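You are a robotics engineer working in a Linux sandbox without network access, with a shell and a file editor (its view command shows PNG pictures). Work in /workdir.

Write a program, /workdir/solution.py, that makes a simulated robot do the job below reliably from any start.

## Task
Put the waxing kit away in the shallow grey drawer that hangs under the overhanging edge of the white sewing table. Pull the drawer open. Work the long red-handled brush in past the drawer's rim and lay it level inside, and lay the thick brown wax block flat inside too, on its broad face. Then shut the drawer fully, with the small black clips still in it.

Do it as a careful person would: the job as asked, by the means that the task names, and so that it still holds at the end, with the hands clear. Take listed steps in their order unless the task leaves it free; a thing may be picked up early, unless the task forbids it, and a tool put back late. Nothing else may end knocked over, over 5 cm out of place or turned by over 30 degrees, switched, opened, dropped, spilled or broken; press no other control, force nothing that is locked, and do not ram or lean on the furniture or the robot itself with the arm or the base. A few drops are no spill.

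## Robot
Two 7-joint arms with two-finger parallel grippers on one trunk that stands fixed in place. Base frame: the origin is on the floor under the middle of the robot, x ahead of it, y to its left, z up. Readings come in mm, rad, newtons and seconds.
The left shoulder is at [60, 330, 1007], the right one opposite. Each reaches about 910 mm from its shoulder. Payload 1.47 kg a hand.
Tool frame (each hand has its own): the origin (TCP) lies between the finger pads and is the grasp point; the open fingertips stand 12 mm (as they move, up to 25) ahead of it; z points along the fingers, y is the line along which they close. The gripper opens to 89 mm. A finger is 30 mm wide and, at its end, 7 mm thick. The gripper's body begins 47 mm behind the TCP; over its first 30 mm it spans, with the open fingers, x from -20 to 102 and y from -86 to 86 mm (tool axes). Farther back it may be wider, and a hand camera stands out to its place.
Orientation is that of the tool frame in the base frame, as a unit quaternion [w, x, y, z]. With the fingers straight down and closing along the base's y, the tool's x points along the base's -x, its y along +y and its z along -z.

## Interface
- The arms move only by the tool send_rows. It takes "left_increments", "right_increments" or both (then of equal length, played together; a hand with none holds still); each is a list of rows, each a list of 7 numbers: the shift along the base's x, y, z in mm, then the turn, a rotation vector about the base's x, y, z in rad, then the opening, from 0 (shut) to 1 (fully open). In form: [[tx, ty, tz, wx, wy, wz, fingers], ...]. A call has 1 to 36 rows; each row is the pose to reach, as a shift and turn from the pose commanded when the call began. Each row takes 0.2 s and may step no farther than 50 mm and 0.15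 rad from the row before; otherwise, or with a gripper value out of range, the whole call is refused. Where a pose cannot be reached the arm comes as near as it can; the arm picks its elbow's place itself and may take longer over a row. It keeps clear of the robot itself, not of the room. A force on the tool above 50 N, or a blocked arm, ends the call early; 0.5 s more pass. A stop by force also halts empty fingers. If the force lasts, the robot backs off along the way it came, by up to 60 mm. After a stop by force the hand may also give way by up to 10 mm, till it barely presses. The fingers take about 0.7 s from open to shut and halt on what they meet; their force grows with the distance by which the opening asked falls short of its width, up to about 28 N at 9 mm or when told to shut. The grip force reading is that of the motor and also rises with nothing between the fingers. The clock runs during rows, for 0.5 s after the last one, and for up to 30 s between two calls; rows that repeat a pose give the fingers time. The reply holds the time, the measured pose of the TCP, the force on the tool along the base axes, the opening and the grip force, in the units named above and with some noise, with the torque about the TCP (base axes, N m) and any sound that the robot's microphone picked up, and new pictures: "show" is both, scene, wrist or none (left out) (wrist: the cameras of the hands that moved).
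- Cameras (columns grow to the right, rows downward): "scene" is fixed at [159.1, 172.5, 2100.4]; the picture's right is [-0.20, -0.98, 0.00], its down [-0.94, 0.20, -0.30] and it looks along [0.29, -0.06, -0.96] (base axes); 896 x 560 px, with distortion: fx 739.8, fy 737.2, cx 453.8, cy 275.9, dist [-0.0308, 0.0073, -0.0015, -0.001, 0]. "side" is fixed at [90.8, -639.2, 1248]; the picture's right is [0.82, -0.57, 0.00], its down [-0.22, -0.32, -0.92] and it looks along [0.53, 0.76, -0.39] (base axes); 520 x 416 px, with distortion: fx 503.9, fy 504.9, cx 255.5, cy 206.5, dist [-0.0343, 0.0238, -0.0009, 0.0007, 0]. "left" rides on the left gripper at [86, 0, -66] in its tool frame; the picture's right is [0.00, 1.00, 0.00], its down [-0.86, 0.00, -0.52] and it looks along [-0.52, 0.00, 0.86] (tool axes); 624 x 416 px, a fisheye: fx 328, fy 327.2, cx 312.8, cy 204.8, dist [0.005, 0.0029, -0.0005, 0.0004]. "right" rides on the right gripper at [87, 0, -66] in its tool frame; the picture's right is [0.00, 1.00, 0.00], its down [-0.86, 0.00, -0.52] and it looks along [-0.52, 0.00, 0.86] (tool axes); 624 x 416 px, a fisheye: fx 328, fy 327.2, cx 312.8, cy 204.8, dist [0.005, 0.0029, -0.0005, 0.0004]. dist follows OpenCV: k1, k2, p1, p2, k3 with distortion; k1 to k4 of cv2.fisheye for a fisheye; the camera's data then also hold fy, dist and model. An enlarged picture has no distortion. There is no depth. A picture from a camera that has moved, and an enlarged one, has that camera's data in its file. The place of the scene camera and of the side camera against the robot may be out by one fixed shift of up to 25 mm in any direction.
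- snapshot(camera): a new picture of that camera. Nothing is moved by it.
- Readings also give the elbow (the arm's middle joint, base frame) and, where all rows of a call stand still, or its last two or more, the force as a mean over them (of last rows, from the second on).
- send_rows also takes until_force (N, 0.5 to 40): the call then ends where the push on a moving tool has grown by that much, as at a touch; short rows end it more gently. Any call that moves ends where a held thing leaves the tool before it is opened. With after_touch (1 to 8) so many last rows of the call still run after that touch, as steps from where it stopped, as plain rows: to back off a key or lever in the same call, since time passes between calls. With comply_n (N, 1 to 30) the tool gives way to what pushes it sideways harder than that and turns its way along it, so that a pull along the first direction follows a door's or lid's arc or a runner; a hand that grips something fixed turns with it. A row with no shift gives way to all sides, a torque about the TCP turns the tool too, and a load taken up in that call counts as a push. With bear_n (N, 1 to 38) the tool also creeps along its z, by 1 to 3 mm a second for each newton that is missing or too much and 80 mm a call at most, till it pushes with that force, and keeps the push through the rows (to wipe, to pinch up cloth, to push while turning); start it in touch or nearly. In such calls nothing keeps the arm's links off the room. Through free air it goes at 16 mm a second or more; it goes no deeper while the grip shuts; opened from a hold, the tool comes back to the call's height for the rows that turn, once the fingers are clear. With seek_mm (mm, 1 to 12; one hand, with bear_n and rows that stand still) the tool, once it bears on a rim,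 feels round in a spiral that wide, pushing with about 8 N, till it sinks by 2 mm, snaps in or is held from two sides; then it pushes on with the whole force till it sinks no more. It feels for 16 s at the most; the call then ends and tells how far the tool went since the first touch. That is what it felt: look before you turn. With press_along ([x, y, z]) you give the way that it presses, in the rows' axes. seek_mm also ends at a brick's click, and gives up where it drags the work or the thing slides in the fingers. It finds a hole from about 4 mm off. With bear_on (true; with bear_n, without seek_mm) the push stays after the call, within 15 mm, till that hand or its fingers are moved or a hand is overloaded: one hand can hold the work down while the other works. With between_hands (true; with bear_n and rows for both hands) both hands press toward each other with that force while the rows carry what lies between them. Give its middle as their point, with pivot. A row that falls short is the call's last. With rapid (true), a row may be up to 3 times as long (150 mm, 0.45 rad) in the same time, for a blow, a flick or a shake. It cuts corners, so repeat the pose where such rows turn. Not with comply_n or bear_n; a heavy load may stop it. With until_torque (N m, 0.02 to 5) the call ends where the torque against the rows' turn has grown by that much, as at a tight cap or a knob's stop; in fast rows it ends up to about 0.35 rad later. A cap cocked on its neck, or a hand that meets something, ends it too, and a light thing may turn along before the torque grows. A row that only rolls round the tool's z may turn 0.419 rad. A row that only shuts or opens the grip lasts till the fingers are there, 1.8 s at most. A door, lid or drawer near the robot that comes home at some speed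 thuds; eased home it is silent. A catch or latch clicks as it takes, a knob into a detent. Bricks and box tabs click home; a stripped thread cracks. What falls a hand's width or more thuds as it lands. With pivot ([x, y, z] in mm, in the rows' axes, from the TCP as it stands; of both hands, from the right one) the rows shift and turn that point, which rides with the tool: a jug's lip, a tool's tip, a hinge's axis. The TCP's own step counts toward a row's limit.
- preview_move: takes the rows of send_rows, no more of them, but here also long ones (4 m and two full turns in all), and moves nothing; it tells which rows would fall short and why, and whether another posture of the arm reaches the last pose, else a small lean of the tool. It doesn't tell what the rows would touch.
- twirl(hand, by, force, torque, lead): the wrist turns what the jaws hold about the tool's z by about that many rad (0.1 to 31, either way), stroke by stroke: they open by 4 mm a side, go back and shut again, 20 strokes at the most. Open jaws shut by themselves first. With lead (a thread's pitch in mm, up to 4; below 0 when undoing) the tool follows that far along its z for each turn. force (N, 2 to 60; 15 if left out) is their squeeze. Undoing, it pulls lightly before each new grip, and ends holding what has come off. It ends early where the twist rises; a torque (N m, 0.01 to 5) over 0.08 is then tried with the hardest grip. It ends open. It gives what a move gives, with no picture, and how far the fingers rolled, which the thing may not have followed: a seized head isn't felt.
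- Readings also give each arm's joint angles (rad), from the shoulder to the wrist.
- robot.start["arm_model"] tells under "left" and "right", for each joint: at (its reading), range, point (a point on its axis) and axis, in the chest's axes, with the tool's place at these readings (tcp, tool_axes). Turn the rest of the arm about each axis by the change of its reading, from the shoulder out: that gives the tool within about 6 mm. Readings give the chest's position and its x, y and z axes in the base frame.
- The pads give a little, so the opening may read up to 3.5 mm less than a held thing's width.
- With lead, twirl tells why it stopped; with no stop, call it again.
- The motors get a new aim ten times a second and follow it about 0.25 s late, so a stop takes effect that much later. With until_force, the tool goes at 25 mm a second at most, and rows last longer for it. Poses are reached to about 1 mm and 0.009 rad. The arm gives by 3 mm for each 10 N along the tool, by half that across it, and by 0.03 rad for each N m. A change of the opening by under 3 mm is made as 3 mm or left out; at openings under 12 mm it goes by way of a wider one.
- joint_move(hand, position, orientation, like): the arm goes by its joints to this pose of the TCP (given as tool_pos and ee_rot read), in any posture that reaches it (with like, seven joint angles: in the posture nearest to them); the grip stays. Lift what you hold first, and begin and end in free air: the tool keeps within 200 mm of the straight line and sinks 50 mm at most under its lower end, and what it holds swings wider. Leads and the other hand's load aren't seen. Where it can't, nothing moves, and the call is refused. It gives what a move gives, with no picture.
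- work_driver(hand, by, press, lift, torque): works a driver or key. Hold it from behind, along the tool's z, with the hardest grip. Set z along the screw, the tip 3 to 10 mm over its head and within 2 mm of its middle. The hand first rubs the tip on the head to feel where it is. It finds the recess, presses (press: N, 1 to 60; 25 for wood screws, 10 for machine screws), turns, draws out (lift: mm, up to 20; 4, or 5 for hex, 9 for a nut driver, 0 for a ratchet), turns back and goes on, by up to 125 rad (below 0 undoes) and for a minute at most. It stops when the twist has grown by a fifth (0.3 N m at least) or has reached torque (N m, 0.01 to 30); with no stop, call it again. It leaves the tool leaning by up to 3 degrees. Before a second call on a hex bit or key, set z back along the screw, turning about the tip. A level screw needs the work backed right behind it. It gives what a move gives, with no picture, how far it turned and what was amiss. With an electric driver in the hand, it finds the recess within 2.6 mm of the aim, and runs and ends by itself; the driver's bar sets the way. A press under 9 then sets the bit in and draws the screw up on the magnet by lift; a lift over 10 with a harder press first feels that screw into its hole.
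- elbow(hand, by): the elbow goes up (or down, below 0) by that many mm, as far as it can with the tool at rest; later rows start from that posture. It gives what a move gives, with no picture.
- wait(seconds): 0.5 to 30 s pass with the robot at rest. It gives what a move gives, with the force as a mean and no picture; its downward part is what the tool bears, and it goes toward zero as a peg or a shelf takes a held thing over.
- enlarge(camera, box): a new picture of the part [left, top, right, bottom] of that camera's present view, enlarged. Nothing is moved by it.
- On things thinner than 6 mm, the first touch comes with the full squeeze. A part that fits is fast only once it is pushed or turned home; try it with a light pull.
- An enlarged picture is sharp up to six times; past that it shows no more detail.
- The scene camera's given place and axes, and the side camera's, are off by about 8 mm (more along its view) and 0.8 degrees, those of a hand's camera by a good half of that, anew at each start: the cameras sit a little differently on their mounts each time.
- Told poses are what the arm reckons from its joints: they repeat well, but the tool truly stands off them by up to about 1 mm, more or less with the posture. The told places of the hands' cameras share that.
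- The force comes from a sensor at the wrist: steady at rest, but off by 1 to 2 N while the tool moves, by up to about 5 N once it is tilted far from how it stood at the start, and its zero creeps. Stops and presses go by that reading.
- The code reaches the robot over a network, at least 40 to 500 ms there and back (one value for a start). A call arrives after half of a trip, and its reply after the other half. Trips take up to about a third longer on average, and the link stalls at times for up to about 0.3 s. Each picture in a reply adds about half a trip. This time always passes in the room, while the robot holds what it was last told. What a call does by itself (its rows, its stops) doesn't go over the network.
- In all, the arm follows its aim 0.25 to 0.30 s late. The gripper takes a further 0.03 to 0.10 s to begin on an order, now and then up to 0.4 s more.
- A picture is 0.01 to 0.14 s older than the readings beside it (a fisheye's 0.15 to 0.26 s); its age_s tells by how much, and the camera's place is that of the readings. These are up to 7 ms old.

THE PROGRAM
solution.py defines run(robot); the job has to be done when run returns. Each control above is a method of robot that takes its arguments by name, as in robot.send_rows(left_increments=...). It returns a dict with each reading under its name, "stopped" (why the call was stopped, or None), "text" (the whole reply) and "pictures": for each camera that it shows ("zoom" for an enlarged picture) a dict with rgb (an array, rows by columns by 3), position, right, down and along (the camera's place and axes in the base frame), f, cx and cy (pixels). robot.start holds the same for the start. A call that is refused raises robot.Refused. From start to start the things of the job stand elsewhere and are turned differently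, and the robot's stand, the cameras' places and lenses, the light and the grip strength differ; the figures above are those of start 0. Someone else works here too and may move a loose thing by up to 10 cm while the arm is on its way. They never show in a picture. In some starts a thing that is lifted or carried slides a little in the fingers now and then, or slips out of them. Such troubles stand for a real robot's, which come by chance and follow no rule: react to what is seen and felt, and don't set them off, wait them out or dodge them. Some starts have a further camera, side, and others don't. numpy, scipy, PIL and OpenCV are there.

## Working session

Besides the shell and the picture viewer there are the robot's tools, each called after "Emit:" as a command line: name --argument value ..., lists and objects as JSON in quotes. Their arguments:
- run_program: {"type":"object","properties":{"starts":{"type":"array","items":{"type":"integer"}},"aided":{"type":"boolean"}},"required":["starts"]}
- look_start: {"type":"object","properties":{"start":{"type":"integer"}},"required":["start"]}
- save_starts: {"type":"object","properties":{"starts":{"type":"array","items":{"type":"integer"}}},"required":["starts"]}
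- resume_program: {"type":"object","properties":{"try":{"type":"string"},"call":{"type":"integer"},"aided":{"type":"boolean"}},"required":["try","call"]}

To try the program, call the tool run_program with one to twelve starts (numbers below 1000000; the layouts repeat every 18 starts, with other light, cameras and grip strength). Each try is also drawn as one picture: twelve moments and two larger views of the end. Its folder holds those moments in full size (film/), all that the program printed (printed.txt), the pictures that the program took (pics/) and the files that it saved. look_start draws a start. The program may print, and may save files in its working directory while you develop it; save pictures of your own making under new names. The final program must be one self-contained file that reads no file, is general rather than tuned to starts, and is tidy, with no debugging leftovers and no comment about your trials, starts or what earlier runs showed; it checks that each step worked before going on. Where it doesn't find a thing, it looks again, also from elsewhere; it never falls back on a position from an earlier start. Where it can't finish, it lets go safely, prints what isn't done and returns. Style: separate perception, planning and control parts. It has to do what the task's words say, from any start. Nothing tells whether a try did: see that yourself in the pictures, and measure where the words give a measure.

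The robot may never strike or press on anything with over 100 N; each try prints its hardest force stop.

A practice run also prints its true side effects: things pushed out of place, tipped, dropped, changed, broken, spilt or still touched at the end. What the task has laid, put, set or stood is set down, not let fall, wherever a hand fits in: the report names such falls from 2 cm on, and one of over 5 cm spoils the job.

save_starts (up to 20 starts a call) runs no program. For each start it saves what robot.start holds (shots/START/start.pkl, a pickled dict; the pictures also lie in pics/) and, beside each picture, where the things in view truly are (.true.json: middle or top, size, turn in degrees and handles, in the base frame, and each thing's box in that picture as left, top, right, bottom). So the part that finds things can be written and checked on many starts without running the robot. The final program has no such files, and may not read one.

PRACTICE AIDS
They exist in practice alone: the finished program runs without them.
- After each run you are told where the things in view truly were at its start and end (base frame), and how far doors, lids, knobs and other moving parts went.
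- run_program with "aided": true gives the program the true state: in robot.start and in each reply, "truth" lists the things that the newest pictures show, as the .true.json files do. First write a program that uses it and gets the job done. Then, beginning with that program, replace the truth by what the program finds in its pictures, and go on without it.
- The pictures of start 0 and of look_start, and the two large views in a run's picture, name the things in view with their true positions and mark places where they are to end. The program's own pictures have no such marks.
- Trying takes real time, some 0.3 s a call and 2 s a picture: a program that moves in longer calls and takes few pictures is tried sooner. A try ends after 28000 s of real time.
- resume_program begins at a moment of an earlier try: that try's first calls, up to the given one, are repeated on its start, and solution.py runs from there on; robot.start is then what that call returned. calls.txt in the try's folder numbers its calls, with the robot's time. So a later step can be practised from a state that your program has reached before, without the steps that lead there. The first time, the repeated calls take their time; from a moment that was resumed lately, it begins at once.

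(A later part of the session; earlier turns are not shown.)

Emit:
run_program --starts '[0,6,10,13,14,16]' --aided true

```text
start 0: the program ran to its end; ended at 38 s after 16 calls; force stops 0; side effects: none; picture: runs/008_start0/film.png
truly, at the start (base frame, mm): sewing table drawer middle [760.0, -50.0, 727.0], slid to 0.0 (shut 0.0, open 240.0); paint brush middle [671.0, -173.0, 828.0], turned 82.0 degrees; leather wax block middle [813.0, 384.0, 831.0], turned 171.0 degrees; ink pad middle [825.0, -100.0, 828.0], turned -90.0 degrees; draw cord job card middle [802.0, -233.0, 820.0], turned -84.0 degrees
truly, at the end (base frame, mm): sewing table drawer middle [760.0, -50.0, 727.0], slid to 0.0 (shut 0.0, open 240.0); paint brush middle [671.0, -173.0, 828.0], turned 82.0 degrees; leather wax block middle [813.0, 384.0, 831.0], turned 171.0 degrees; ink pad middle [825.0, -100.0, 828.0], turned -90.0 degrees; rubber stamp middle [820.0, 0.0, 859.0], turned -90.0 degrees; draw cord job card middle [802.0, -233.0, 820.0], turned -84.0 degrees; leather tab job card middle [825.0, -372.0, 820.0], turned -98.0 degrees
truly, parts that move: sewing table drawer slides from 0 (shut) to 240 (open) mm: 0 at the start, 0 to 0 on the way, 0 at the end

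start 6: the program ran to its end; ended at 40 s after 17 calls; force stops 0; side effects: none; picture: runs/008_start6/film.png
truly, at the start (base frame, mm): sewing table drawer middle [660.0, -100.0, 727.0], slid to 0.0 (shut 0.0, open 240.0); paint brush middle [616.0, -391.0, 828.0], turned 76.0 degrees; leather wax block middle [627.0, 210.0, 831.0], turned -20.0 degrees; rubber stamp middle [720.0, -50.0, 859.0], turned -90.0 degrees; draw cord job card middle [702.0, -283.0, 820.0], turned -84.0 degrees; ink pad middle [725.0, -150.0, 828.0], turned -90.0 degrees
truly, at the end (base frame, mm): sewing table drawer middle [660.0, -100.0, 727.0], slid to 0.0 (shut 0.0, open 240.0); paint brush middle [616.0, -391.0, 828.0], turned 76.0 degrees; leather wax block middle [627.0, 210.0, 831.0], turned -20.0 degrees; ink pad middle [725.0, -150.0, 828.0], turned -90.0 degrees; rubber stamp middle [720.0, -50.0, 859.0], turned -90.0 degrees; draw cord job card middle [702.0, -283.0, 820.0], turned -84.0 degrees; leather tab job card middle [725.0, -422.0, 820.0], turned -98.0 degrees
truly, parts that move: sewing table drawer slides from 0 (shut) to 240 (open) mm: 0 at the start, 0 to 0 on the way, 0 at the end

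start 10: the program ran to its end; ended at 32 s after 16 calls; force stops 0; side effects: none; picture: runs/008_start10/film.png
truly, at the start (base frame, mm): sewing table drawer middle [660.0, 100.0, 727.0], slid to 0.0 (shut 0.0, open 240.0); paint brush middle [594.0, -212.0, 828.0], turned 89.0 degrees; leather wax block middle [766.0, 399.0, 831.0], turned -91.0 degrees; draw cord job card middle [702.0, -83.0, 820.0], turned -84.0 degrees; ink pad middle [725.0, 50.0, 828.0], turned -90.0 degrees; leather tab job card middle [725.0, -222.0, 820.0], turned -98.0 degrees; rubber stamp middle [720.0, 150.0, 859.0], turned -90.0 degrees
truly, at the end (base frame, mm): sewing table drawer middle [660.0, 100.0, 727.0], slid to 0.0 (shut 0.0, open 240.0); paint brush middle [594.0, -212.0, 828.0], turned 89.0 degrees; leather wax block middle [766.0, 399.0, 831.0], turned -91.0 degrees; ink pad middle [725.0, 50.0, 828.0], turned -90.0 degrees; rubber stamp middle [720.0, 150.0, 859.0], turned -90.0 degrees; draw cord job card middle [702.0, -83.0, 820.0], turned -84.0 degrees; leather tab job card middle [725.0, -222.0, 820.0], turned -98.0 degrees
truly, parts that move: sewing table drawer slides from 0 (shut) to 240 (open) mm: 0 at the start, 0 to 0 on the way, 0 at the end

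start 13: the program ran to its end; ended at 31 s after 16 calls; force stops 0; side effects: none; picture: runs/008_start13/film.png
truly, at the start (base frame, mm): sewing table drawer middle [710.0, -150.0, 727.0], slid to 0.0 (shut 0.0, open 240.0); paint brush middle [625.0, -322.0, 828.0], turned -69.0 degrees; leather wax block middle [778.0, 248.0, 831.0], turned 9.0 degrees; ink pad middle [775.0, -200.0, 828.0], turned -90.0 degrees
truly, at the end (base frame, mm): sewing table drawer middle [710.0, -150.0, 727.0], slid to 0.0 (shut 0.0, open 240.0); paint brush middle [625.0, -322.0, 828.0], turned -69.0 degrees; leather wax block middle [778.0, 248.0, 831.0], turned 9.0 degrees; ink pad middle [775.0, -200.0, 828.0], turned -90.0 degrees; rubber stamp middle [770.0, -100.0, 859.0], turned -90.0 degrees; draw cord job card middle [752.0, -333.0, 820.0], turned -84.0 degrees; leather tab job card middle [775.0, -472.0, 820.0], turned -98.0 degrees
truly, parts that move: sewing table drawer slides from 0 (shut) to 240 (open) mm: 0 at the start, 0 to 0 on the way, 0 at the end

start 14: the program ran to its end; ended at 31 s after 16 calls; force stops 0; side effects: none; picture: runs/008_start14/film.png
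truly, at the start (base frame, mm): sewing table drawer middle [710.0, -50.0, 727.0], slid to 0.0 (shut 0.0, open 240.0); paint brush middle [656.0, -342.0, 828.0], turned 77.0 degrees; leather wax block middle [744.0, 184.0, 831.0], turned -71.0 degrees; draw cord job card middle [752.0, -233.0, 820.0], turned -84.0 degrees; leather tab job card middle [775.0, -372.0, 820.0], turned -98.0 degrees; ink pad middle [775.0, -100.0, 828.0], turned -90.0 degrees; steel dee ring middle [901.0, -345.0, 826.0], turned 80.0 degrees; steel dee ring middle [906.0, -304.0, 826.0], turned -65.0 degrees; steel dee ring middle [904.0, -387.0, 826.0], turned -160.0 degrees; dee ring tray middle [925.0, -345.0, 831.0], turned -90.0 degrees; rubber stamp middle [770.0, 0.0, 859.0], turned -90.0 degrees; sponge middle [935.0, -215.0, 836.0]; steel dee ring middle [946.0, -303.0, 826.0], turned 20.0 degrees; steel dee ring middle [949.0, -346.0, 826.0], turned -105.0 degrees; steel dee ring middle [944.0, -386.0, 826.0], turned 110.0 degrees
truly, at the end (base frame, mm): sewing table drawer middle [710.0, -50.0, 727.0], slid to 0.0 (shut 0.0, open 240.0); paint brush middle [656.0, -342.0, 828.0], turned 77.0 degrees; leather wax block middle [744.0, 184.0, 831.0], turned -71.0 degrees; ink pad middle [775.0, -100.0, 828.0], turned -90.0 degrees; rubber stamp middle [770.0, 0.0, 859.0], turned -90.0 degrees; draw cord job card middle [752.0, -233.0, 820.0], turned -84.0 degrees; leather tab job card middle [775.0, -372.0, 820.0], turned -98.0 degrees
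truly, parts that move: sewing table drawer slides from 0 (shut) to 240 (open) mm: 0 at the start, 0 to 0 on the way, 0 at the end

start 16: the program ran to its end; ended at 78 s after 36 calls; force stops 0; side effects: none; picture: runs/008_start16/film.png
truly, at the start (base frame, mm): sewing table drawer middle [560.0, 0.0, 727.0], slid to 0.0 (shut 0.0, open 240.0); paint brush middle [508.0, -275.0, 828.0], turned -112.0 degrees; leather wax block middle [669.0, 315.0, 831.0], turned -138.0 degrees; rubber stamp middle [620.0, 50.0, 859.0], turned -90.0 degrees; draw cord job card middle [602.0, -183.0, 820.0], turned -84.0 degrees; ink pad middle [625.0, -50.0, 828.0], turned -90.0 degrees; leather tab middle [776.0, 165.0, 821.0], turned -87.0 degrees; leather tab job card middle [625.0, -322.0, 820.0], turned -98.0 degrees; leather tab middle [778.0, 322.0, 821.0], turned -83.0 degrees; leather tab middle [796.0, 239.0, 821.0], turned -94.0 degrees
truly, at the end (base frame, mm): sewing table drawer middle [560.0, 0.0, 727.0], slid to 0.0 (shut 0.0, open 240.0); paint brush middle [508.0, -275.0, 828.0], turned -112.0 degrees; leather wax block middle [669.0, 315.0, 831.0], turned -138.0 degrees; leather tab middle [796.0, 239.0, 821.0], turned -94.0 degrees; leather tab middle [778.0, 322.0, 821.0], turned -83.0 degrees; draw cord job card middle [602.0, -183.0, 820.0], turned -84.0 degrees; steel dee ring middle [756.0, -254.0, 826.0], turned -65.0 degrees; leather tab middle [776.0, 165.0, 821.0], turned -87.0 degrees; leather tab job card middle [625.0, -322.0, 820.0], turned -98.0 degrees; steel dee ring middle [751.0, -295.0, 826.0], turned 80.0 degrees; wound bobbin middle [910.0, 241.0, 829.0], turned -90.0 degrees; sponge middle [785.0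, -165.0, 836.0]; wound bobbin middle [910.0, 198.0, 829.0], turned -90.0 degrees; dee ring tray middle [775.0, -295.0, 831.0], turned -90.0 degrees; steel dee ring middle [796.0, -253.0, 826.0], turned 20.0 degrees; steel dee ring middle [754.0, -337.0, 826.0], turned -160.0 degrees
truly, parts that move: sewing table drawer slides from 0 (shut) to 240 (open) mm: 0 at the start, 0 to 0 on the way, 0 at the end; left buckle barb slides from 0 (shut) to 4 (open) mm: -0 at the start, -0 to -0 on the way, -0 at the end
Not done: the drawer was not found
```

```bash
cd /workdir; for d in $(ls -d runs/* | tail -6); do echo $d; grep '^#' $d/log.txt; done; grep -v VIEW $d/log.txt; ls -la $d/views.pkl
```

```text
runs/008_start0
# table <607.0 0.0 740.0 @0.0> <606.5 -51.6 739.9 @0.1>
# desk None
runs/008_start10
# table <508.0 0.0 744.0 @0.0> <504.7 100.7 743.1 @0.0>
# desk <507.7 99.9 740.9 @0.1>
runs/008_start13
# table <559.0 0.0 740.0 @0.0> <557.5 -148.7 740.4 @0.2>
# desk None
runs/008_start14
# table <556.0 0.0 744.0 @0.0> <554.0 -51.5 742.1 @0.1>
# desk None
runs/008_start16
# table <808.0 0.0 744.0 @-15.0> None
# table <808.0 0.0 744.0 @-15.0> None
# table <805.0 0.0 744.0 @-15.0> None
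# PRINT Not done: the drawer was not found
runs/008_start6
# table <511.0 0.0 732.0 @0.0> <502.1 -100.3 742.8 @-0.1>
# desk None
1 t2  l n1 d[0,0,0]  -> [400.7,199.4,1110.2] F[-0.1,0.1,0.2] w88.8 q[0.6,-0.6,-0.1,2.2,-0.2,1.3,-2.5]   
3 t6  l n1 d[0,0,0]  -> [510.0,134.8,1050.1] F[-0.1,-0.3,0.1] w88.8 q[0.6,-0.2,-0.2,2.2,-0.3,0.9,-2.5]   
5 t10  r n1 d[0,0,0]  -> [400.0,-200.0,1109.7] F[0.5,0.4,-0.1] w88.8 q[0.6,-0.6,-0.1,2.2,-0.2,1.3,-2.5]   
7 t13  r n1 d[0,0,0]  -> [509.9,-135.2,1049.6] F[0.4,1.0,0.2] w88.8 q[0.7,-0.2,-0.2,2.2,-0.3,0.8,-2.5]   
9 t23 cpu6.1 l n8 d[-74,0,-133]  -> [436.1,135.0,916.8] F[-0.1,-0.1,0.1] w88.8 q[0.7,-0.2,-0.2,2.5,-0.2,0.7,-2.5]   
11 t27  r n8 d[-74,0,-133]  -> [436.5,-134.4,916.6] F[0.4,0.6,0.1] w88.8 q[0.7,-0.2,-0.2,2.5,-0.2,0.7,-2.5]   
# table <511.0 0.0 732.0 @0.0> <502.1 -100.3 742.8 @-0.1>
13 t32  r n6 d[0,0,66]  -> [436.2,-134.9,983.3] F[0.5,0.4,-0.4] w88.8 q[0.7,-0.3,-0.2,2.4,-0.2,0.9,-2.5]   
14 t34  r n1 d[0,0,0]  -> [359.6,-420.4,1043.2] F[0.1,-0.1,-0.4] w88.8 q[-0.3,-0.6,-0.0,2.3,-0.0,1.4,-1.9]   
15 t36  l n3 d[0,0,6]  -> [436.1,135.4,922.1] F[-0.2,0.0,-0.2] w88.8 q[0.7,-0.2,-0.2,2.5,-0.2,0.7,-2.5]   
16 t38  l n10 d[-9,-236,6]  -> [427.1,-100.8,927.6] F[-0.4,0.1,-0.1] w88.8 q[0.9,0.3,0.1,1.9,-0.3,0.9,-2.1]   
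# desk None
-rw-r--r-- 1 agent agent 5465526 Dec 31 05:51 runs/008_start6/views.pkl
```

```bash
cd /workdir && wc -l dev/src/*.py && cat dev/src/0_head.py dev/src/1_perception.py
```

```text
  223 dev/src/0_head.py
  391 dev/src/1_perception.py
  213 dev/src/2_planning.py
  118 dev/src/3_control.py
  252 dev/src/4_job.py
   44 dev/src/9_dev.py
 1241 total
"""Put the brush and the wax block away in the sewing table's drawer, then shut it.

Parts: known shapes, perception (pictures to poses), planning (poses to grips, places
and routes), control (arm motions) and the job itself. Lengths are in mm, angles in rad.
"""
from dataclasses import dataclass, replace

import cv2
import numpy as np
from scipy.ndimage import gaussian_filter, map_coordinates
from scipy.optimize import least_squares
from scipy.spatial.transform import Rotation


class Trouble(Exception):
    """A step could not be done."""


# ======================================================================================
# Geometry and known shapes
# ======================================================================================

UP = np.array([0.0, 0.0, 1.0])
FINGERS_DOWN = np.diag([-1.0, 1.0, -1.0])


def wrap(angle):
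    return (angle + np.pi) % (2 * np.pi) - np.pi


def turn(vector):
    return cv2.Rodrigues(np.asarray(vector, float))[0]


def turn_vector(matrix):
    return Rotation.from_matrix(matrix).as_rotvec()


def unit(vectors):
    return vectors / (np.linalg.norm(vectors, axis=-1, keepdims=True) + 1e-12)


def grid(*ranges):
    return np.stack(np.meshgrid(*ranges, indexing="ij"), -1).astype(float)


def combinations(*ranges):
    return grid(*ranges).reshape(-1, len(ranges))


def plane(xs, ys, z):
    return grid(xs, ys, [z])[:, :, 0]


def ramp(value, zero, one):
    return np.clip((value - zero) / (one - zero), 0, 1)


def outline(profile, spacing=7.0):
    """Points round and along a flat shape given as (x, width) pairs."""
    xs, widths = np.array(profile, float).T
    x = np.linspace(xs[0], xs[-1], int(np.ptp(xs) / spacing) + 2)
    half = np.interp(x, xs, widths) / 2
    parts = [np.c_[x, half], np.c_[x, -half], np.c_[x, 0 * x][::2]]
    for end in (0, -1):
        y = np.linspace(-half[end], half[end], int(widths[end] / spacing) + 2)
        parts.append(np.c_[np.full_like(y, x[end]), y])
    return np.vstack(parts)


def rectangle(length, width):
    return outline([(-length / 2, width), (length / 2, width)])


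@dataclass(frozen=True)
class Pose:
    """A frame: its origin and its axes (columns) in the parent frame."""
    at: np.ndarray
    axes: np.ndarray

    @staticmethod
    def level(at, yaw):
        return Pose(np.array(at, float), turn(UP * yaw))

    @property
    def yaw(self):
        return float(np.arctan2(self.axes[1, 0], self.axes[0, 0]))

    def outer(self, points):
        return np.asarray(points, float) @ self.axes.T + self.at

    def inner(self, points):
        return (np.asarray(points, float) - self.at) @ self.axes

    def shifted(self, by):
        return Pose(self.at + by, self.axes)

    def at_height(self, z):
        return self.shifted(UP * (z - self.at[2]))

    def inverse(self):
        return Pose(-self.at @ self.axes, self.axes.T)

    def __matmul__(self, other):
        return Pose(self.outer(other.at), self.axes @ other.axes)


def hand_pose(at, yaw, lean=0.0):
    """Fingers down, then leant towards +x. At yaw 0 the camera is on the robot's side."""
    return Pose(np.array(at, float), turn([0, -lean, 0]) @ turn(UP * yaw) @ FINGERS_DOWN)


class Gripper:
    """The gripper's shape in the tool frame."""
    FULL = 88.8
    # Outline edges of one fully open finger, as its camera sees them: from, to, outward, samples.
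    FINGER_EDGES = (
        ((16, 46.5, 10.5), (16, 49.5, 10.5), (0, 0, 1), 4),
        ((10, 44.4, 11.8), (-11, 44.4, 11.8), (0, 0, 1), 12),
        ((-14.6, 44.4, 6), (-14.6, 44.4, -20), (-1, 0, 0), 12),
        ((16, 51.1, 9), (16, 51.1, 1), (0, 1, 0), 5),
        ((16, 52, -5), (16, 52, -19), (0, 1, 0), 8),
    )

    @staticmethod
    def tips(opening):
        """How far the fingertips stand ahead of the TCP; the fingers swing on links."""
        return float(np.sqrt(55.0 ** 2 - (opening / 2 - 9) ** 2) - 30)

    @classmethod
    def boxes(cls, opening):
        """Corners of boxes round the parts that hide something from the hand's camera."""
        half, tip = opening / 2, cls.tips(opening)
        one_side = [combinations([-16, 17], [half, half + 8], [tip - 42, tip]),
                    combinations([-9, 9], [half, half + 15], [tip - 42, tip - 8]),
                    combinations([-16, 16], [half + 2, half + 18], [tip - 75, tip - 39]),
                    np.vstack([combinations([-8, 8], [half + 10], [tip - 80, tip - 38]),
                               combinations([-8, 8], [half + 50], [tip - 80, tip - 66])]),
                    combinations([-25, 25], [0, 52], [-80, -47])]
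        return one_side + [box * [1, -1, 1] for box in one_side]

    @staticmethod
    def shadow(opening):
        """Outermost points of the whole hand seen from above: links, body, plug and camera."""
        knuckle = 53.5 + 0.39 * opening
        return np.vstack([combinations([-7, 7], [-knuckle, knuckle]),
                          combinations([-28, 30], [-48, 48]),
                          combinations([-57, 80, 110], [-18, 18])])


@dataclass(frozen=True)
class Desk:
    """The table with its drawer.

    The frame's origin is the middle of the shut drawer's handle, with x into the table
    and z up. The drawer's own frame is the same, drawn out by `opening`.
    """
    frame: Pose
    opening: float = 0.0

    EDGE, TOP, UNDERSIDE = 19.5, 80.0, 42.0
    PANEL, PANEL_HALF, PANEL_LOW, PANEL_HIGH = 35.0, 162.0, -38.0, 35.0
    FRONT, BACK, HALF, FLOOR, RIM, WALL = 42.0, 303.0, 147.0, -29.0, 30.0, 3.0
    BOW_HALF, TRAVEL = 58.0, 240.0

    @property
    def drawer(self):
        return self.frame.shifted(-self.opening * self.frame.axes[:, 0])

    @property
    def top_z(self):
        return self.frame.at[2] + self.TOP

    @property
    def floor_z(self):
        return self.frame.at[2] + self.FLOOR


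@dataclass(frozen=True)
class Grip:
    """A grip from above: its place along the thing, the hand's yaw against it, its width."""
    along: float
    yaw: float
    width: float


@dataclass(frozen=True, eq=False)
class Thing:
    """A thing to put away. Its frame is at its middle, x along it, z through its broad face."""
    name: str
    height: float
    footprint: np.ndarray
    coloured: np.ndarray      # convex pieces of the part that has the telling colour
    hues: tuple               # degrees
    saturations: tuple        # from "not this colour" to "surely this colour"
    grips: tuple


def handle_pieces(profile, thickness):
    angle = np.linspace(0, 2 * np.pi, 12, endpoint=False)
    across, upward = (np.sign(v) * np.abs(v) ** 0.8 / 2 for v in (np.cos(angle), np.sin(angle)))
    rings = [np.c_[np.full(12, x), width * across, min(thickness, 0.6 * width) * upward]
             for x, width in profile]
    return np.array([np.vstack(pair) for pair in zip(rings, rings[1:])])


def bevelled_box(size, bevel):
    """Points along a box's edges (straight edges bend in a fisheye picture)."""
    signs = combinations(*[[-1, 0, 1]] * 3)
    half = np.array(size) / 2
    return np.array([np.vstack([signs * (half - bevel + bevel * axis) for axis in np.eye(3)])])


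BRUSH_HANDLE = [(-111, 6), (-108, 18), (-101, 26.5), (-84, 30.5), (-66, 28.5), (-48, 22.5),
                (-34, 20), (-25, 23), (-12, 34), (0, 42.5), (15, 48)]
BRUSH = Thing("brush", 17.0, outline(BRUSH_HANDLE + [(16, 51), (110, 52)]),
              handle_pieces(BRUSH_HANDLE, 14.0), (-22, 13), (0.22, 0.42),
              (Grip(-38, 0, 23), Grip(-38, np.pi, 23)))
BLOCK = Thing("wax block", 22.0, rectangle(70, 45), bevelled_box((70, 45, 22), 1.5),
              (13, 44), (0.18, 0.36),
              (Grip(0, 0, 45), Grip(0, np.pi, 45), Grip(0, np.pi / 2, 70), Grip(0, -np.pi / 2, 70)))


# ======================================================================================
# Perception
# ======================================================================================

class View:
    """A hand camera's picture. `mount` corrects the camera's told pose, in its own axes."""

    def __init__(self, picture, tool, opening, mount=np.zeros(6)):
        self.picture, self.tool, self.opening = picture, tool, opening
        self.rgb = np.asarray(picture["rgb"])
        told = Pose(np.array(picture["position"], float),
                    np.column_stack([picture[axis] for axis in ("right", "down", "along")]))
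        self.pose = told @ Pose(mount[:3], turn(mount[3:]))
        self._clear = None

    def remounted(self, mount):
        return View(self.picture, self.tool, self.opening, mount)

    def project(self, points):
        local, lens = self.pose.inner(points), self.picture
        radius = np.hypot(local[..., 0], local[..., 1]) + 1e-9
        angle = np.arctan2(radius, local[..., 2])
        if lens.get("model") == "fisheye":
            spread, terms = np.minimum(angle, 1.8), lens["dist"]
        else:
            spread, terms = np.tan(np.minimum(angle, 1.1)), lens.get("dist", ())[:2]
        spread = spread * (1 + sum(k * spread ** (2 * n + 2) for n, k in enumerate(terms)))
        focal = [lens["f"], lens.get("fy", lens["f"])]
        return local[..., :2] * (spread / radius)[..., None] * focal + [lens["cx"], lens["cy"]]

    @property
    def clear(self):
        """1 where the gripper does not hide the room, else 0."""
        if self._clear is None:
            hidden = np.zeros(self.rgb.shape[:2], np.uint8)
            for box in Gripper.boxes(self.opening):
                corners = np.round(self.project(self.tool.outer(box))).astype(np.int32)
                cv2.fillConvexPoly(hidden, cv2.convexHull(corners), 1)
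            self._clear = 1 - cv2.dilate(hidden, np.ones((7, 7), np.uint8)).astype(np.float32)
        return self._clear

    def shows(self, pixels):
        return sample(self.clear, pixels, "constant") > 0.99

    def colours(self, points):
        """The colours seen towards these points, and which of the points are in view."""
        pixels = self.project(points)
        return sample(self.rgb, pixels), self.shows(pixels)

    def across(self, points, tangents):
        """Pixels of points on edges, and the directions across those edges in the picture."""
        pixels = self.project(points)
        along = unit(self.project(points + 0.1 * tangents) - pixels)
        return pixels, along[..., ::-1] * [-1, 1]


def sample(image, pixels, border="nearest"):
    if image.ndim == 3:
        return np.stack([sample(image[..., k], pixels, border) for k in range(3)], -1)
    return map_coordinates(image, [pixels[..., 1], pixels[..., 0]], np.float32, 1, border)


def blurred(image, sigma):
    return cv2.GaussianBlur(image.astype(np.float32), (0, 0), sigma)


def nearest_steps(strength, pixels, normals, span):
    """Where `strength` peaks within `span` pixels across each edge point, and how high."""
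    offsets = np.arange(-span, span + 0.01, 0.125)
    line = pixels[:, None] + offsets[:, None] * normals[:, None]
    profile = strength(line, normals[:, None])
    peak = np.argmax(profile * (1 - 0.4 * (offsets / span) ** 2), 1)
    height = profile[np.arange(len(peak)), peak]
    near = np.abs(offsets - offsets[peak, None]) < 1.5
    weight = np.maximum(profile - 0.6 * height[:, None], 0) * near + 1e-9
    return pixels + normals * (weight @ offsets / weight.sum(1))[:, None], height


# ---- the hand camera's mount ---------------------------------------------------------

def measure_mount(views):
    """How a camera sits on its mount, from where its open fingers show. None if they don't."""
    view = views[-1]
    points, tangents, outward = [], [], []
    for mirror in ([1, 1, 1], [1, -1, 1]):
        for *ends, out, count in Gripper.FINGER_EDGES:
            start, end = view.tool.outer(np.multiply(ends, mirror))
            points += list(np.linspace(start, end, count))
            tangents += [unit(end - start)] * count
            outward += [view.tool.axes @ np.multiply(out, mirror)] * count
    points = np.array(points)
    pixels, normals = view.across(points, np.array(tangents))
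    normals *= np.sign(np.sum(normals * (view.project(points + outward) - pixels), 1))[:, None]

    grey = np.mean([v.rgb.mean(2) for v in views], 0)
    soft, sharp = blurred(np.log(np.clip(grey, 40, 140)), 1.5), blurred(grey, 0.7)
    sideways = np.arange(-10, 10.1, 0.8)
    shifts = combinations(sideways, sideways, np.arange(-16, 16.1, 2))
    tried = view.project(points - (shifts @ view.pose.axes.T)[:, None])
    contrast = sample(soft, tried + 2 * normals) - sample(soft, tried - 2 * normals)
    mount = np.r_[shifts[np.argmax(contrast.sum(1))], 0, 0, 0]

    def brightening(at, normal):
        return sample(sharp, at + 0.8 * normal) - sample(sharp, at - 0.8 * normal)

    def misfit(trial):
        off = np.sum((view.remounted(trial).project(points) - found) * normals, 1)
        return np.r_[off * (height > 8), trial[3:] * 150]

    for _ in range(2):
        pixels = view.remounted(mount).project(points)
        found, height = nearest_steps(brightening, pixels, normals, 3)
        mount = least_squares(misfit, mount, loss="soft_l1", f_scale=0.4,
                              x_scale=[1] * 3 + [0.005] * 3).x
    matched = (np.abs(misfit(mount)[:-3]) < 1) & (height > 8)
    return mount if matched.mean() > 0.7 else None


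# ---- table and drawer ----------------------------------------------------------------

def edge_strength(view, sigma):
    """A function that tells how much the colour changes across given pixels."""
    log = blurred(np.log(view.rgb + 12.0), sigma)
    grey = log.mean(2, keepdims=True)
    image = grey + 3 * blurred(log - grey, 1.0)

    def strength(at, normal):
        step = sample(image, at + sigma * normal) - sample(image, at - sigma * normal)
        return np.linalg.norm(step, axis=-1)
    return strength


def edge_samples(segments):
    """Points and tangents along (from, to, count) segments."""
    points = [np.linspace(a, b, n) for a, b, n in segments]
    tangents = [np.tile(unit(np.subtract(b, a)), (n, 1)) for a, b, n in segments]
    return np.vstack(points), np.vstack(tangents)


def table_edges(half=300.0):
    return [((Desk.EDGE, -half, z), (Desk.EDGE, half, z), 40) for z in (Desk.TOP, Desk.UNDERSIDE)]


def panel_edges():
    x, half, low = Desk.PANEL, Desk.PANEL_HALF, Desk.PANEL_LOW
    return [((x, 4 - half, low), (x, half - 4, low), 40)] + \
           [((x, y, low + 3), (x, y, 12), 16) for y in (-half, half)]


def bow_edges():
    half = Desk.BOW_HALF
    return [((0, 12 - half, 0), (0, half - 12, 0), 16)] + \
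           [((10, y, 0), (30, y, 0), 5) for y in (-half - 4, 4 - half, half - 4, half + 4)]


def best_frame(views, segments, origins, yaws, sigma):
    """The level frame, out of all origins and yaws, whose segments lie best on edges."""
    points, tangents = edge_samples(segments)
    strengths = [edge_strength(view, sigma) for view in views]
    scores = np.zeros((len(yaws), len(origins)))
    for row, yaw in zip(scores, yaws):
        axes = turn(UP * yaw)
        for view, strength in zip(views, strengths):
            pixels, normals = view.across(origins[:, None] + points @ axes.T, tangents @ axes.T)
            row += np.sum(np.tanh(strength(pixels, normals) / 0.25) * view.shows(pixels), 1)
    k, n = np.unravel_index(np.argmax(scores), scores.shape)
    return Pose.level(origins[n], yaws[k])


def table_height(pairs):
    """The height of the plane on which the two views of each pair agree best."""
    def detail(view, points):
        colours, seen = view.colours(points)
        grey = np.log(colours.mean(2) + 20)
        seen = cv2.erode(seen.astype(np.uint8), np.ones((7, 7), np.uint8))
        fine = blurred(grey, 1.0)
        return np.tanh(8 * (fine - blurred(fine, 2.5))) * seen

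    heights = np.arange(680.0, 940.0, 4.0)
    agreement = []
    for z in heights:
        points = plane(np.arange(350, 1000, 4), np.arange(-500, 500, 4), z)
        maps = np.array([[detail(view, points) for view in pair] for pair in pairs])
        both = (maps != 0).all(1)
        first, second = maps[:, 0][both], maps[:, 1][both]
        agreement.append(first @ second / np.sqrt((first @ first + 50) * (second @ second + 50)))
    return float(heights[np.argmax(gaussian_filter(agreement, 0.8))])


def find_table(pairs):
    """A desk frame that fits the table's top and front edge; its place along the edge is open."""
    z = table_height(pairs) - Desk.TOP
    views = [view for pair in pairs for view in pair]
    origins = combinations(np.arange(280, 820, 3), [0], [z])
    return best_frame(views, table_edges(), origins, np.radians(np.arange(-20, 20.1, 1)), 2.0)


def fit_desk(views, guess):
    """Refine the frame on the table's edge and the shut drawer's panel. None if they don't show."""
    segments = table_edges() + panel_edges()
    points, tangents = edge_samples(segments)
    strengths = [edge_strength(view, 0.9) for view in views]
    state = np.r_[guess.at, guess.yaw]

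    def misfit(trial):
        placed = Pose.level(trial[:3], trial[3]).outer(points)
        return np.concatenate([np.sum((view.project(placed) - found) * normals, 1) * usable
                               for view, found, normals, usable in matches])

    for span in (7, 4, 2.5):
        frame, matches = Pose.level(state[:3], state[3]), []
        for view, strength in zip(views, strengths):
            pixels, normals = view.across(frame.outer(points), tangents @ frame.axes.T)
            found, height = nearest_steps(strength, pixels, normals, span)
            matches.append((view, found, normals, view.shows(pixels) & view.shows(found) & (height > 0.04)))
        state = least_squares(misfit, state, loss="cauchy", f_scale=span / 5,
                              x_scale=[1, 1, 1, 0.004]).x
    close = np.abs(misfit(state)).reshape(len(views), -1) < 1.5
    matched = (close & np.array([match[3] for match in matches])).any(0)
    shares = [part.mean() for part in np.split(matched, np.cumsum([s[2] for s in segments])[:-1])]
    return Pose.level(state[:3], state[3]) if min(shares) >= 0.3 else None


def find_drawer(views, table):
    """Search along the table's edge for the drawer's panel and handle."""
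    shifts = combinations(np.arange(-12, 12.1, 3), np.arange(-400, 400, 4), [-8, 0, 8])
    return best_frame(views, panel_edges() + bow_edges(), table.outer(shifts), [table.yaw], 2.0)


def measure_opening(view, desk, span=25.0):
    """How far the drawer is out, from the handle and the panel's top seen from above."""
    x, half, high = Desk.PANEL, Desk.PANEL_HALF, Desk.PANEL_HIGH
    segments = [((x, 4 - half, high), (x, half - 4, high), 50)] + bow_edges()
    origins = desk.drawer.outer(combinations(np.arange(-span, span, 0.5), [0], [0]))
    found = best_frame([view], segments, origins, [desk.frame.yaw], 1.0)
    return float(-desk.frame.inner(found.at)[0])


def dark_things_in_drawer(view, desk):
    """Points (x, y in the drawer's frame) of the floor that small dark things cover."""
    cells = plane(np.arange(Desk.FRONT + 2, min(desk.opening + Desk.EDGE, Desk.BACK)),
                  np.arange(3 - Desk.HALF, Desk.HALF - 2), Desk.FLOOR + 4)
    colours, seen = view.colours(desk.drawer.outer(cells))
    light = blurred(colours.max(2), 1.0)
    bare = cv2.morphologyEx(light * seen, cv2.MORPH_CLOSE, np.ones((65, 65), np.uint8))
    dark = ((light < 0.6 * bare) & seen).astype(np.uint8)
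    dark = cv2.morphologyEx(dark, cv2.MORPH_CLOSE, np.ones((9, 9), np.uint8))
    dark = cv2.morphologyEx(dark, cv2.MORPH_OPEN, np.ones((6, 6), np.uint8))
    return cells[dark > 0][:, :2]


# ---- brush and block -----------------------------------------------------------------

def table_cells(desk, step):
    return desk.frame.outer(plane(np.arange(Desk.EDGE + 6, 450, step), np.arange(-400, 650, step), Desk.TOP))


def table_colour(view, desk):
    """The colour in which the white table shows in this picture."""
    colours, seen = view.colours(table_cells(desk, 10))
    colours = colours[seen]
    pale = colours[np.ptp(colours, axis=1) < 0.3 * colours.max(1)]
    return np.median(pale, 0) if len(pale) > 30 else np.full(3, 200.0)


def colour_match(view, thing, desk):
    """For each pixel, from 0 to 1, how well it has the thing's colour."""
    white = table_colour(view, desk)
    balanced = (blurred(view.rgb, 0.6) / white).astype(np.float32)
    hue, saturation, value = cv2.split(cv2.cvtColor(balanced, cv2.COLOR_RGB2HSV))
    hue = (hue + 180) % 360 - 180
    low, high = thing.hues
    return (ramp(hue, low - 3, low + 3) * ramp(hue, high + 3, high - 3)
            * ramp(saturation, *thing.saturations)
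            * ramp(saturation * value * white.mean(), 12, 26)).astype(np.float32)


@dataclass(frozen=True)
class Sighting:
    pose: Pose
    quality: float            # 1: the thing's outline is filled with its colour, and no more
    in_view: float            # the share of the outline that the picture shows


class Silhouette:
    """Fits a thing's outline to the patch of its colour in one picture."""
    FINE = 2                  # outlines are drawn at this multiple of the picture's resolution

    def __init__(self, view, thing, match, near):
        self.view, self.thing = view, thing
        pixels = view.project(near.outer(thing.coloured)).reshape(-1, 2)
        margin = 12 + 0.5 * np.ptp(pixels, axis=0).max()
        size = np.array(match.shape[::-1])
        self.corner = np.clip(pixels.min(0) - margin, -40, size)
        far = np.clip(pixels.max(0) + margin, self.corner + 8, size + 40)
        cells = grid(*[np.arange(a, b, 1 / self.FINE) for a, b in zip(self.corner, far)]).swapaxes(0, 1)
        self.seen, self.match = view.shows(cells), sample(match, cells)
        self.gain = np.ascontiguousarray((2 * self.match - 1) * self.seen)

    def draw(self, pose):
        canvas = np.zeros(self.gain.shape, np.uint8)
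        pieces = (self.view.project(pose.outer(self.thing.coloured)) - self.corner) * self.FINE
        for piece in np.round(pieces * 16).astype(np.int32):
            cv2.fillConvexPoly(canvas, cv2.convexHull(piece), 1, cv2.LINE_8, 4)
        return canvas

    def score(self, pose):
        canvas = self.draw(pose)
        return cv2.mean(self.gain, canvas)[0] * cv2.countNonZero(canvas)

    def fit(self, pose, motions, steps=(6, 3, 1.5, 0.7, 0.3)):
        """Climb along `motions`, each a shift and a turn vector per mm of step."""
        best = self.score(pose)
        for step in steps:
            for _ in range(12):
                before = best
                for motion in np.vstack([motions, -motions]) * step:
                    trial = Pose(pose.at + motion[:3], turn(motion[3:]) @ pose.axes)
                    score = self.score(trial)
                    if score > best:
                        best, pose = score, trial
                if best == before:
                    break
        return pose

    def judge(self, pose):
        inside = self.draw(pose)
        width = 2 * int(0.1 * np.sqrt(inside.sum())) + 3
        ring = (cv2.dilate(inside, np.ones((width, width), np.uint8)) > inside) & self.seen
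        shown = (inside > 0) & self.seen
        if not shown.any() or not ring.any():
            return Sighting(pose, 0.0, 0.0)
        return Sighting(pose, float(self.match[shown].mean() - self.match[ring].mean()),
                        float(shown.sum() / inside.sum()))


ON_A_PLANE = np.array([[1, 0, 0, 0, 0, 0], [0, 1, 0, 0, 0, 0], [0, 0, 0, 0, 0, 0.025],
                       [1, 0, 0, 0, 0, 0.025], [1, 0, 0, 0, 0, -0.025],
                       [0, 1, 0, 0, 0, 0.025], [0, 1, 0, 0, 0, -0.025]])


def find_lying(view, thing, desk, in_drawer=False):
    """Sightings of the thing lying flat on the table or in the drawer, the best first."""
    step = 2.0
    if in_drawer:
        cells = desk.drawer.outer(plane(np.arange(Desk.FRONT, Desk.BACK, step),
                                        np.arange(-Desk.HALF, Desk.HALF, step), Desk.FLOOR))
    else:
        cells = table_cells(desk, step)
    cells = cells + UP * thing.height / 2
    match = colour_match(view, thing, desk)
    patches = (sample(match * view.clear, view.project(cells), "constant") > 0.5).astype(np.uint8)
    patches = cv2.morphologyEx(patches, cv2.MORPH_CLOSE, np.ones((3, 3), np.uint8))
    patches = cv2.morphologyEx(patches, cv2.MORPH_OPEN, np.ones((5, 5), np.uint8))
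    count, labels = cv2.connectedComponents(patches)
    middle = thing.coloured.mean((0, 1))
    sightings = []
    for label in range(1, count):
        patch = cells[labels == label]
        if not 700 < len(patch) * step ** 2 < 16000:
            continue
        guesses = [Pose.level(patch.mean(0) - turn(UP * yaw) @ middle, yaw)
                   for yaw in np.radians(np.arange(0, 360, 10))]
        silhouette = Silhouette(view, thing, match, guesses[0])
        guess = max(guesses, key=silhouette.score)
        silhouette = Silhouette(view, thing, match, guess)
        sightings.append(silhouette.judge(silhouette.fit(guess, ON_A_PLANE)))
    return sorted(sightings, key=lambda s: -s.quality * min(1.0, 0.4 + s.in_view))


def find_in_hand(view, thing, desk, expected):
    """The held thing, which may have slid or tipped between the pads."""
    x, y, z = view.tool.axes.T
    none = np.zeros(3)
    sight = unit(expected.at - view.pose.at)
    tipping = np.r_[np.cross(y, expected.at - view.tool.outer([0, 0, 15])), y] * 0.02
    motions = np.array([np.r_[x, none], np.r_[y, none] * 0.3, np.r_[z, none], np.r_[sight, none],
                        tipping, np.r_[none, z * 0.008]])
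    silhouette = Silhouette(view, thing, colour_match(view, thing, desk), expected)
    return silhouette.judge(silhouette.fit(expected, motions))


def clutter_on_table(view, desk):
    """Points (base frame) where something dark or strongly coloured hides the table's top."""
    cells = table_cells(desk, 4)
    colours, seen = view.colours(cells)
    colours = colours / table_colour(view, desk)
    covered = (colours.min(2) < 0.55 * np.clip(colours.max(2), 0.7, None)) & seen
    return cells[cv2.morphologyEx(covered.astype(np.uint8), cv2.MORPH_OPEN, np.ones((3, 3), np.uint8)) > 0]
```

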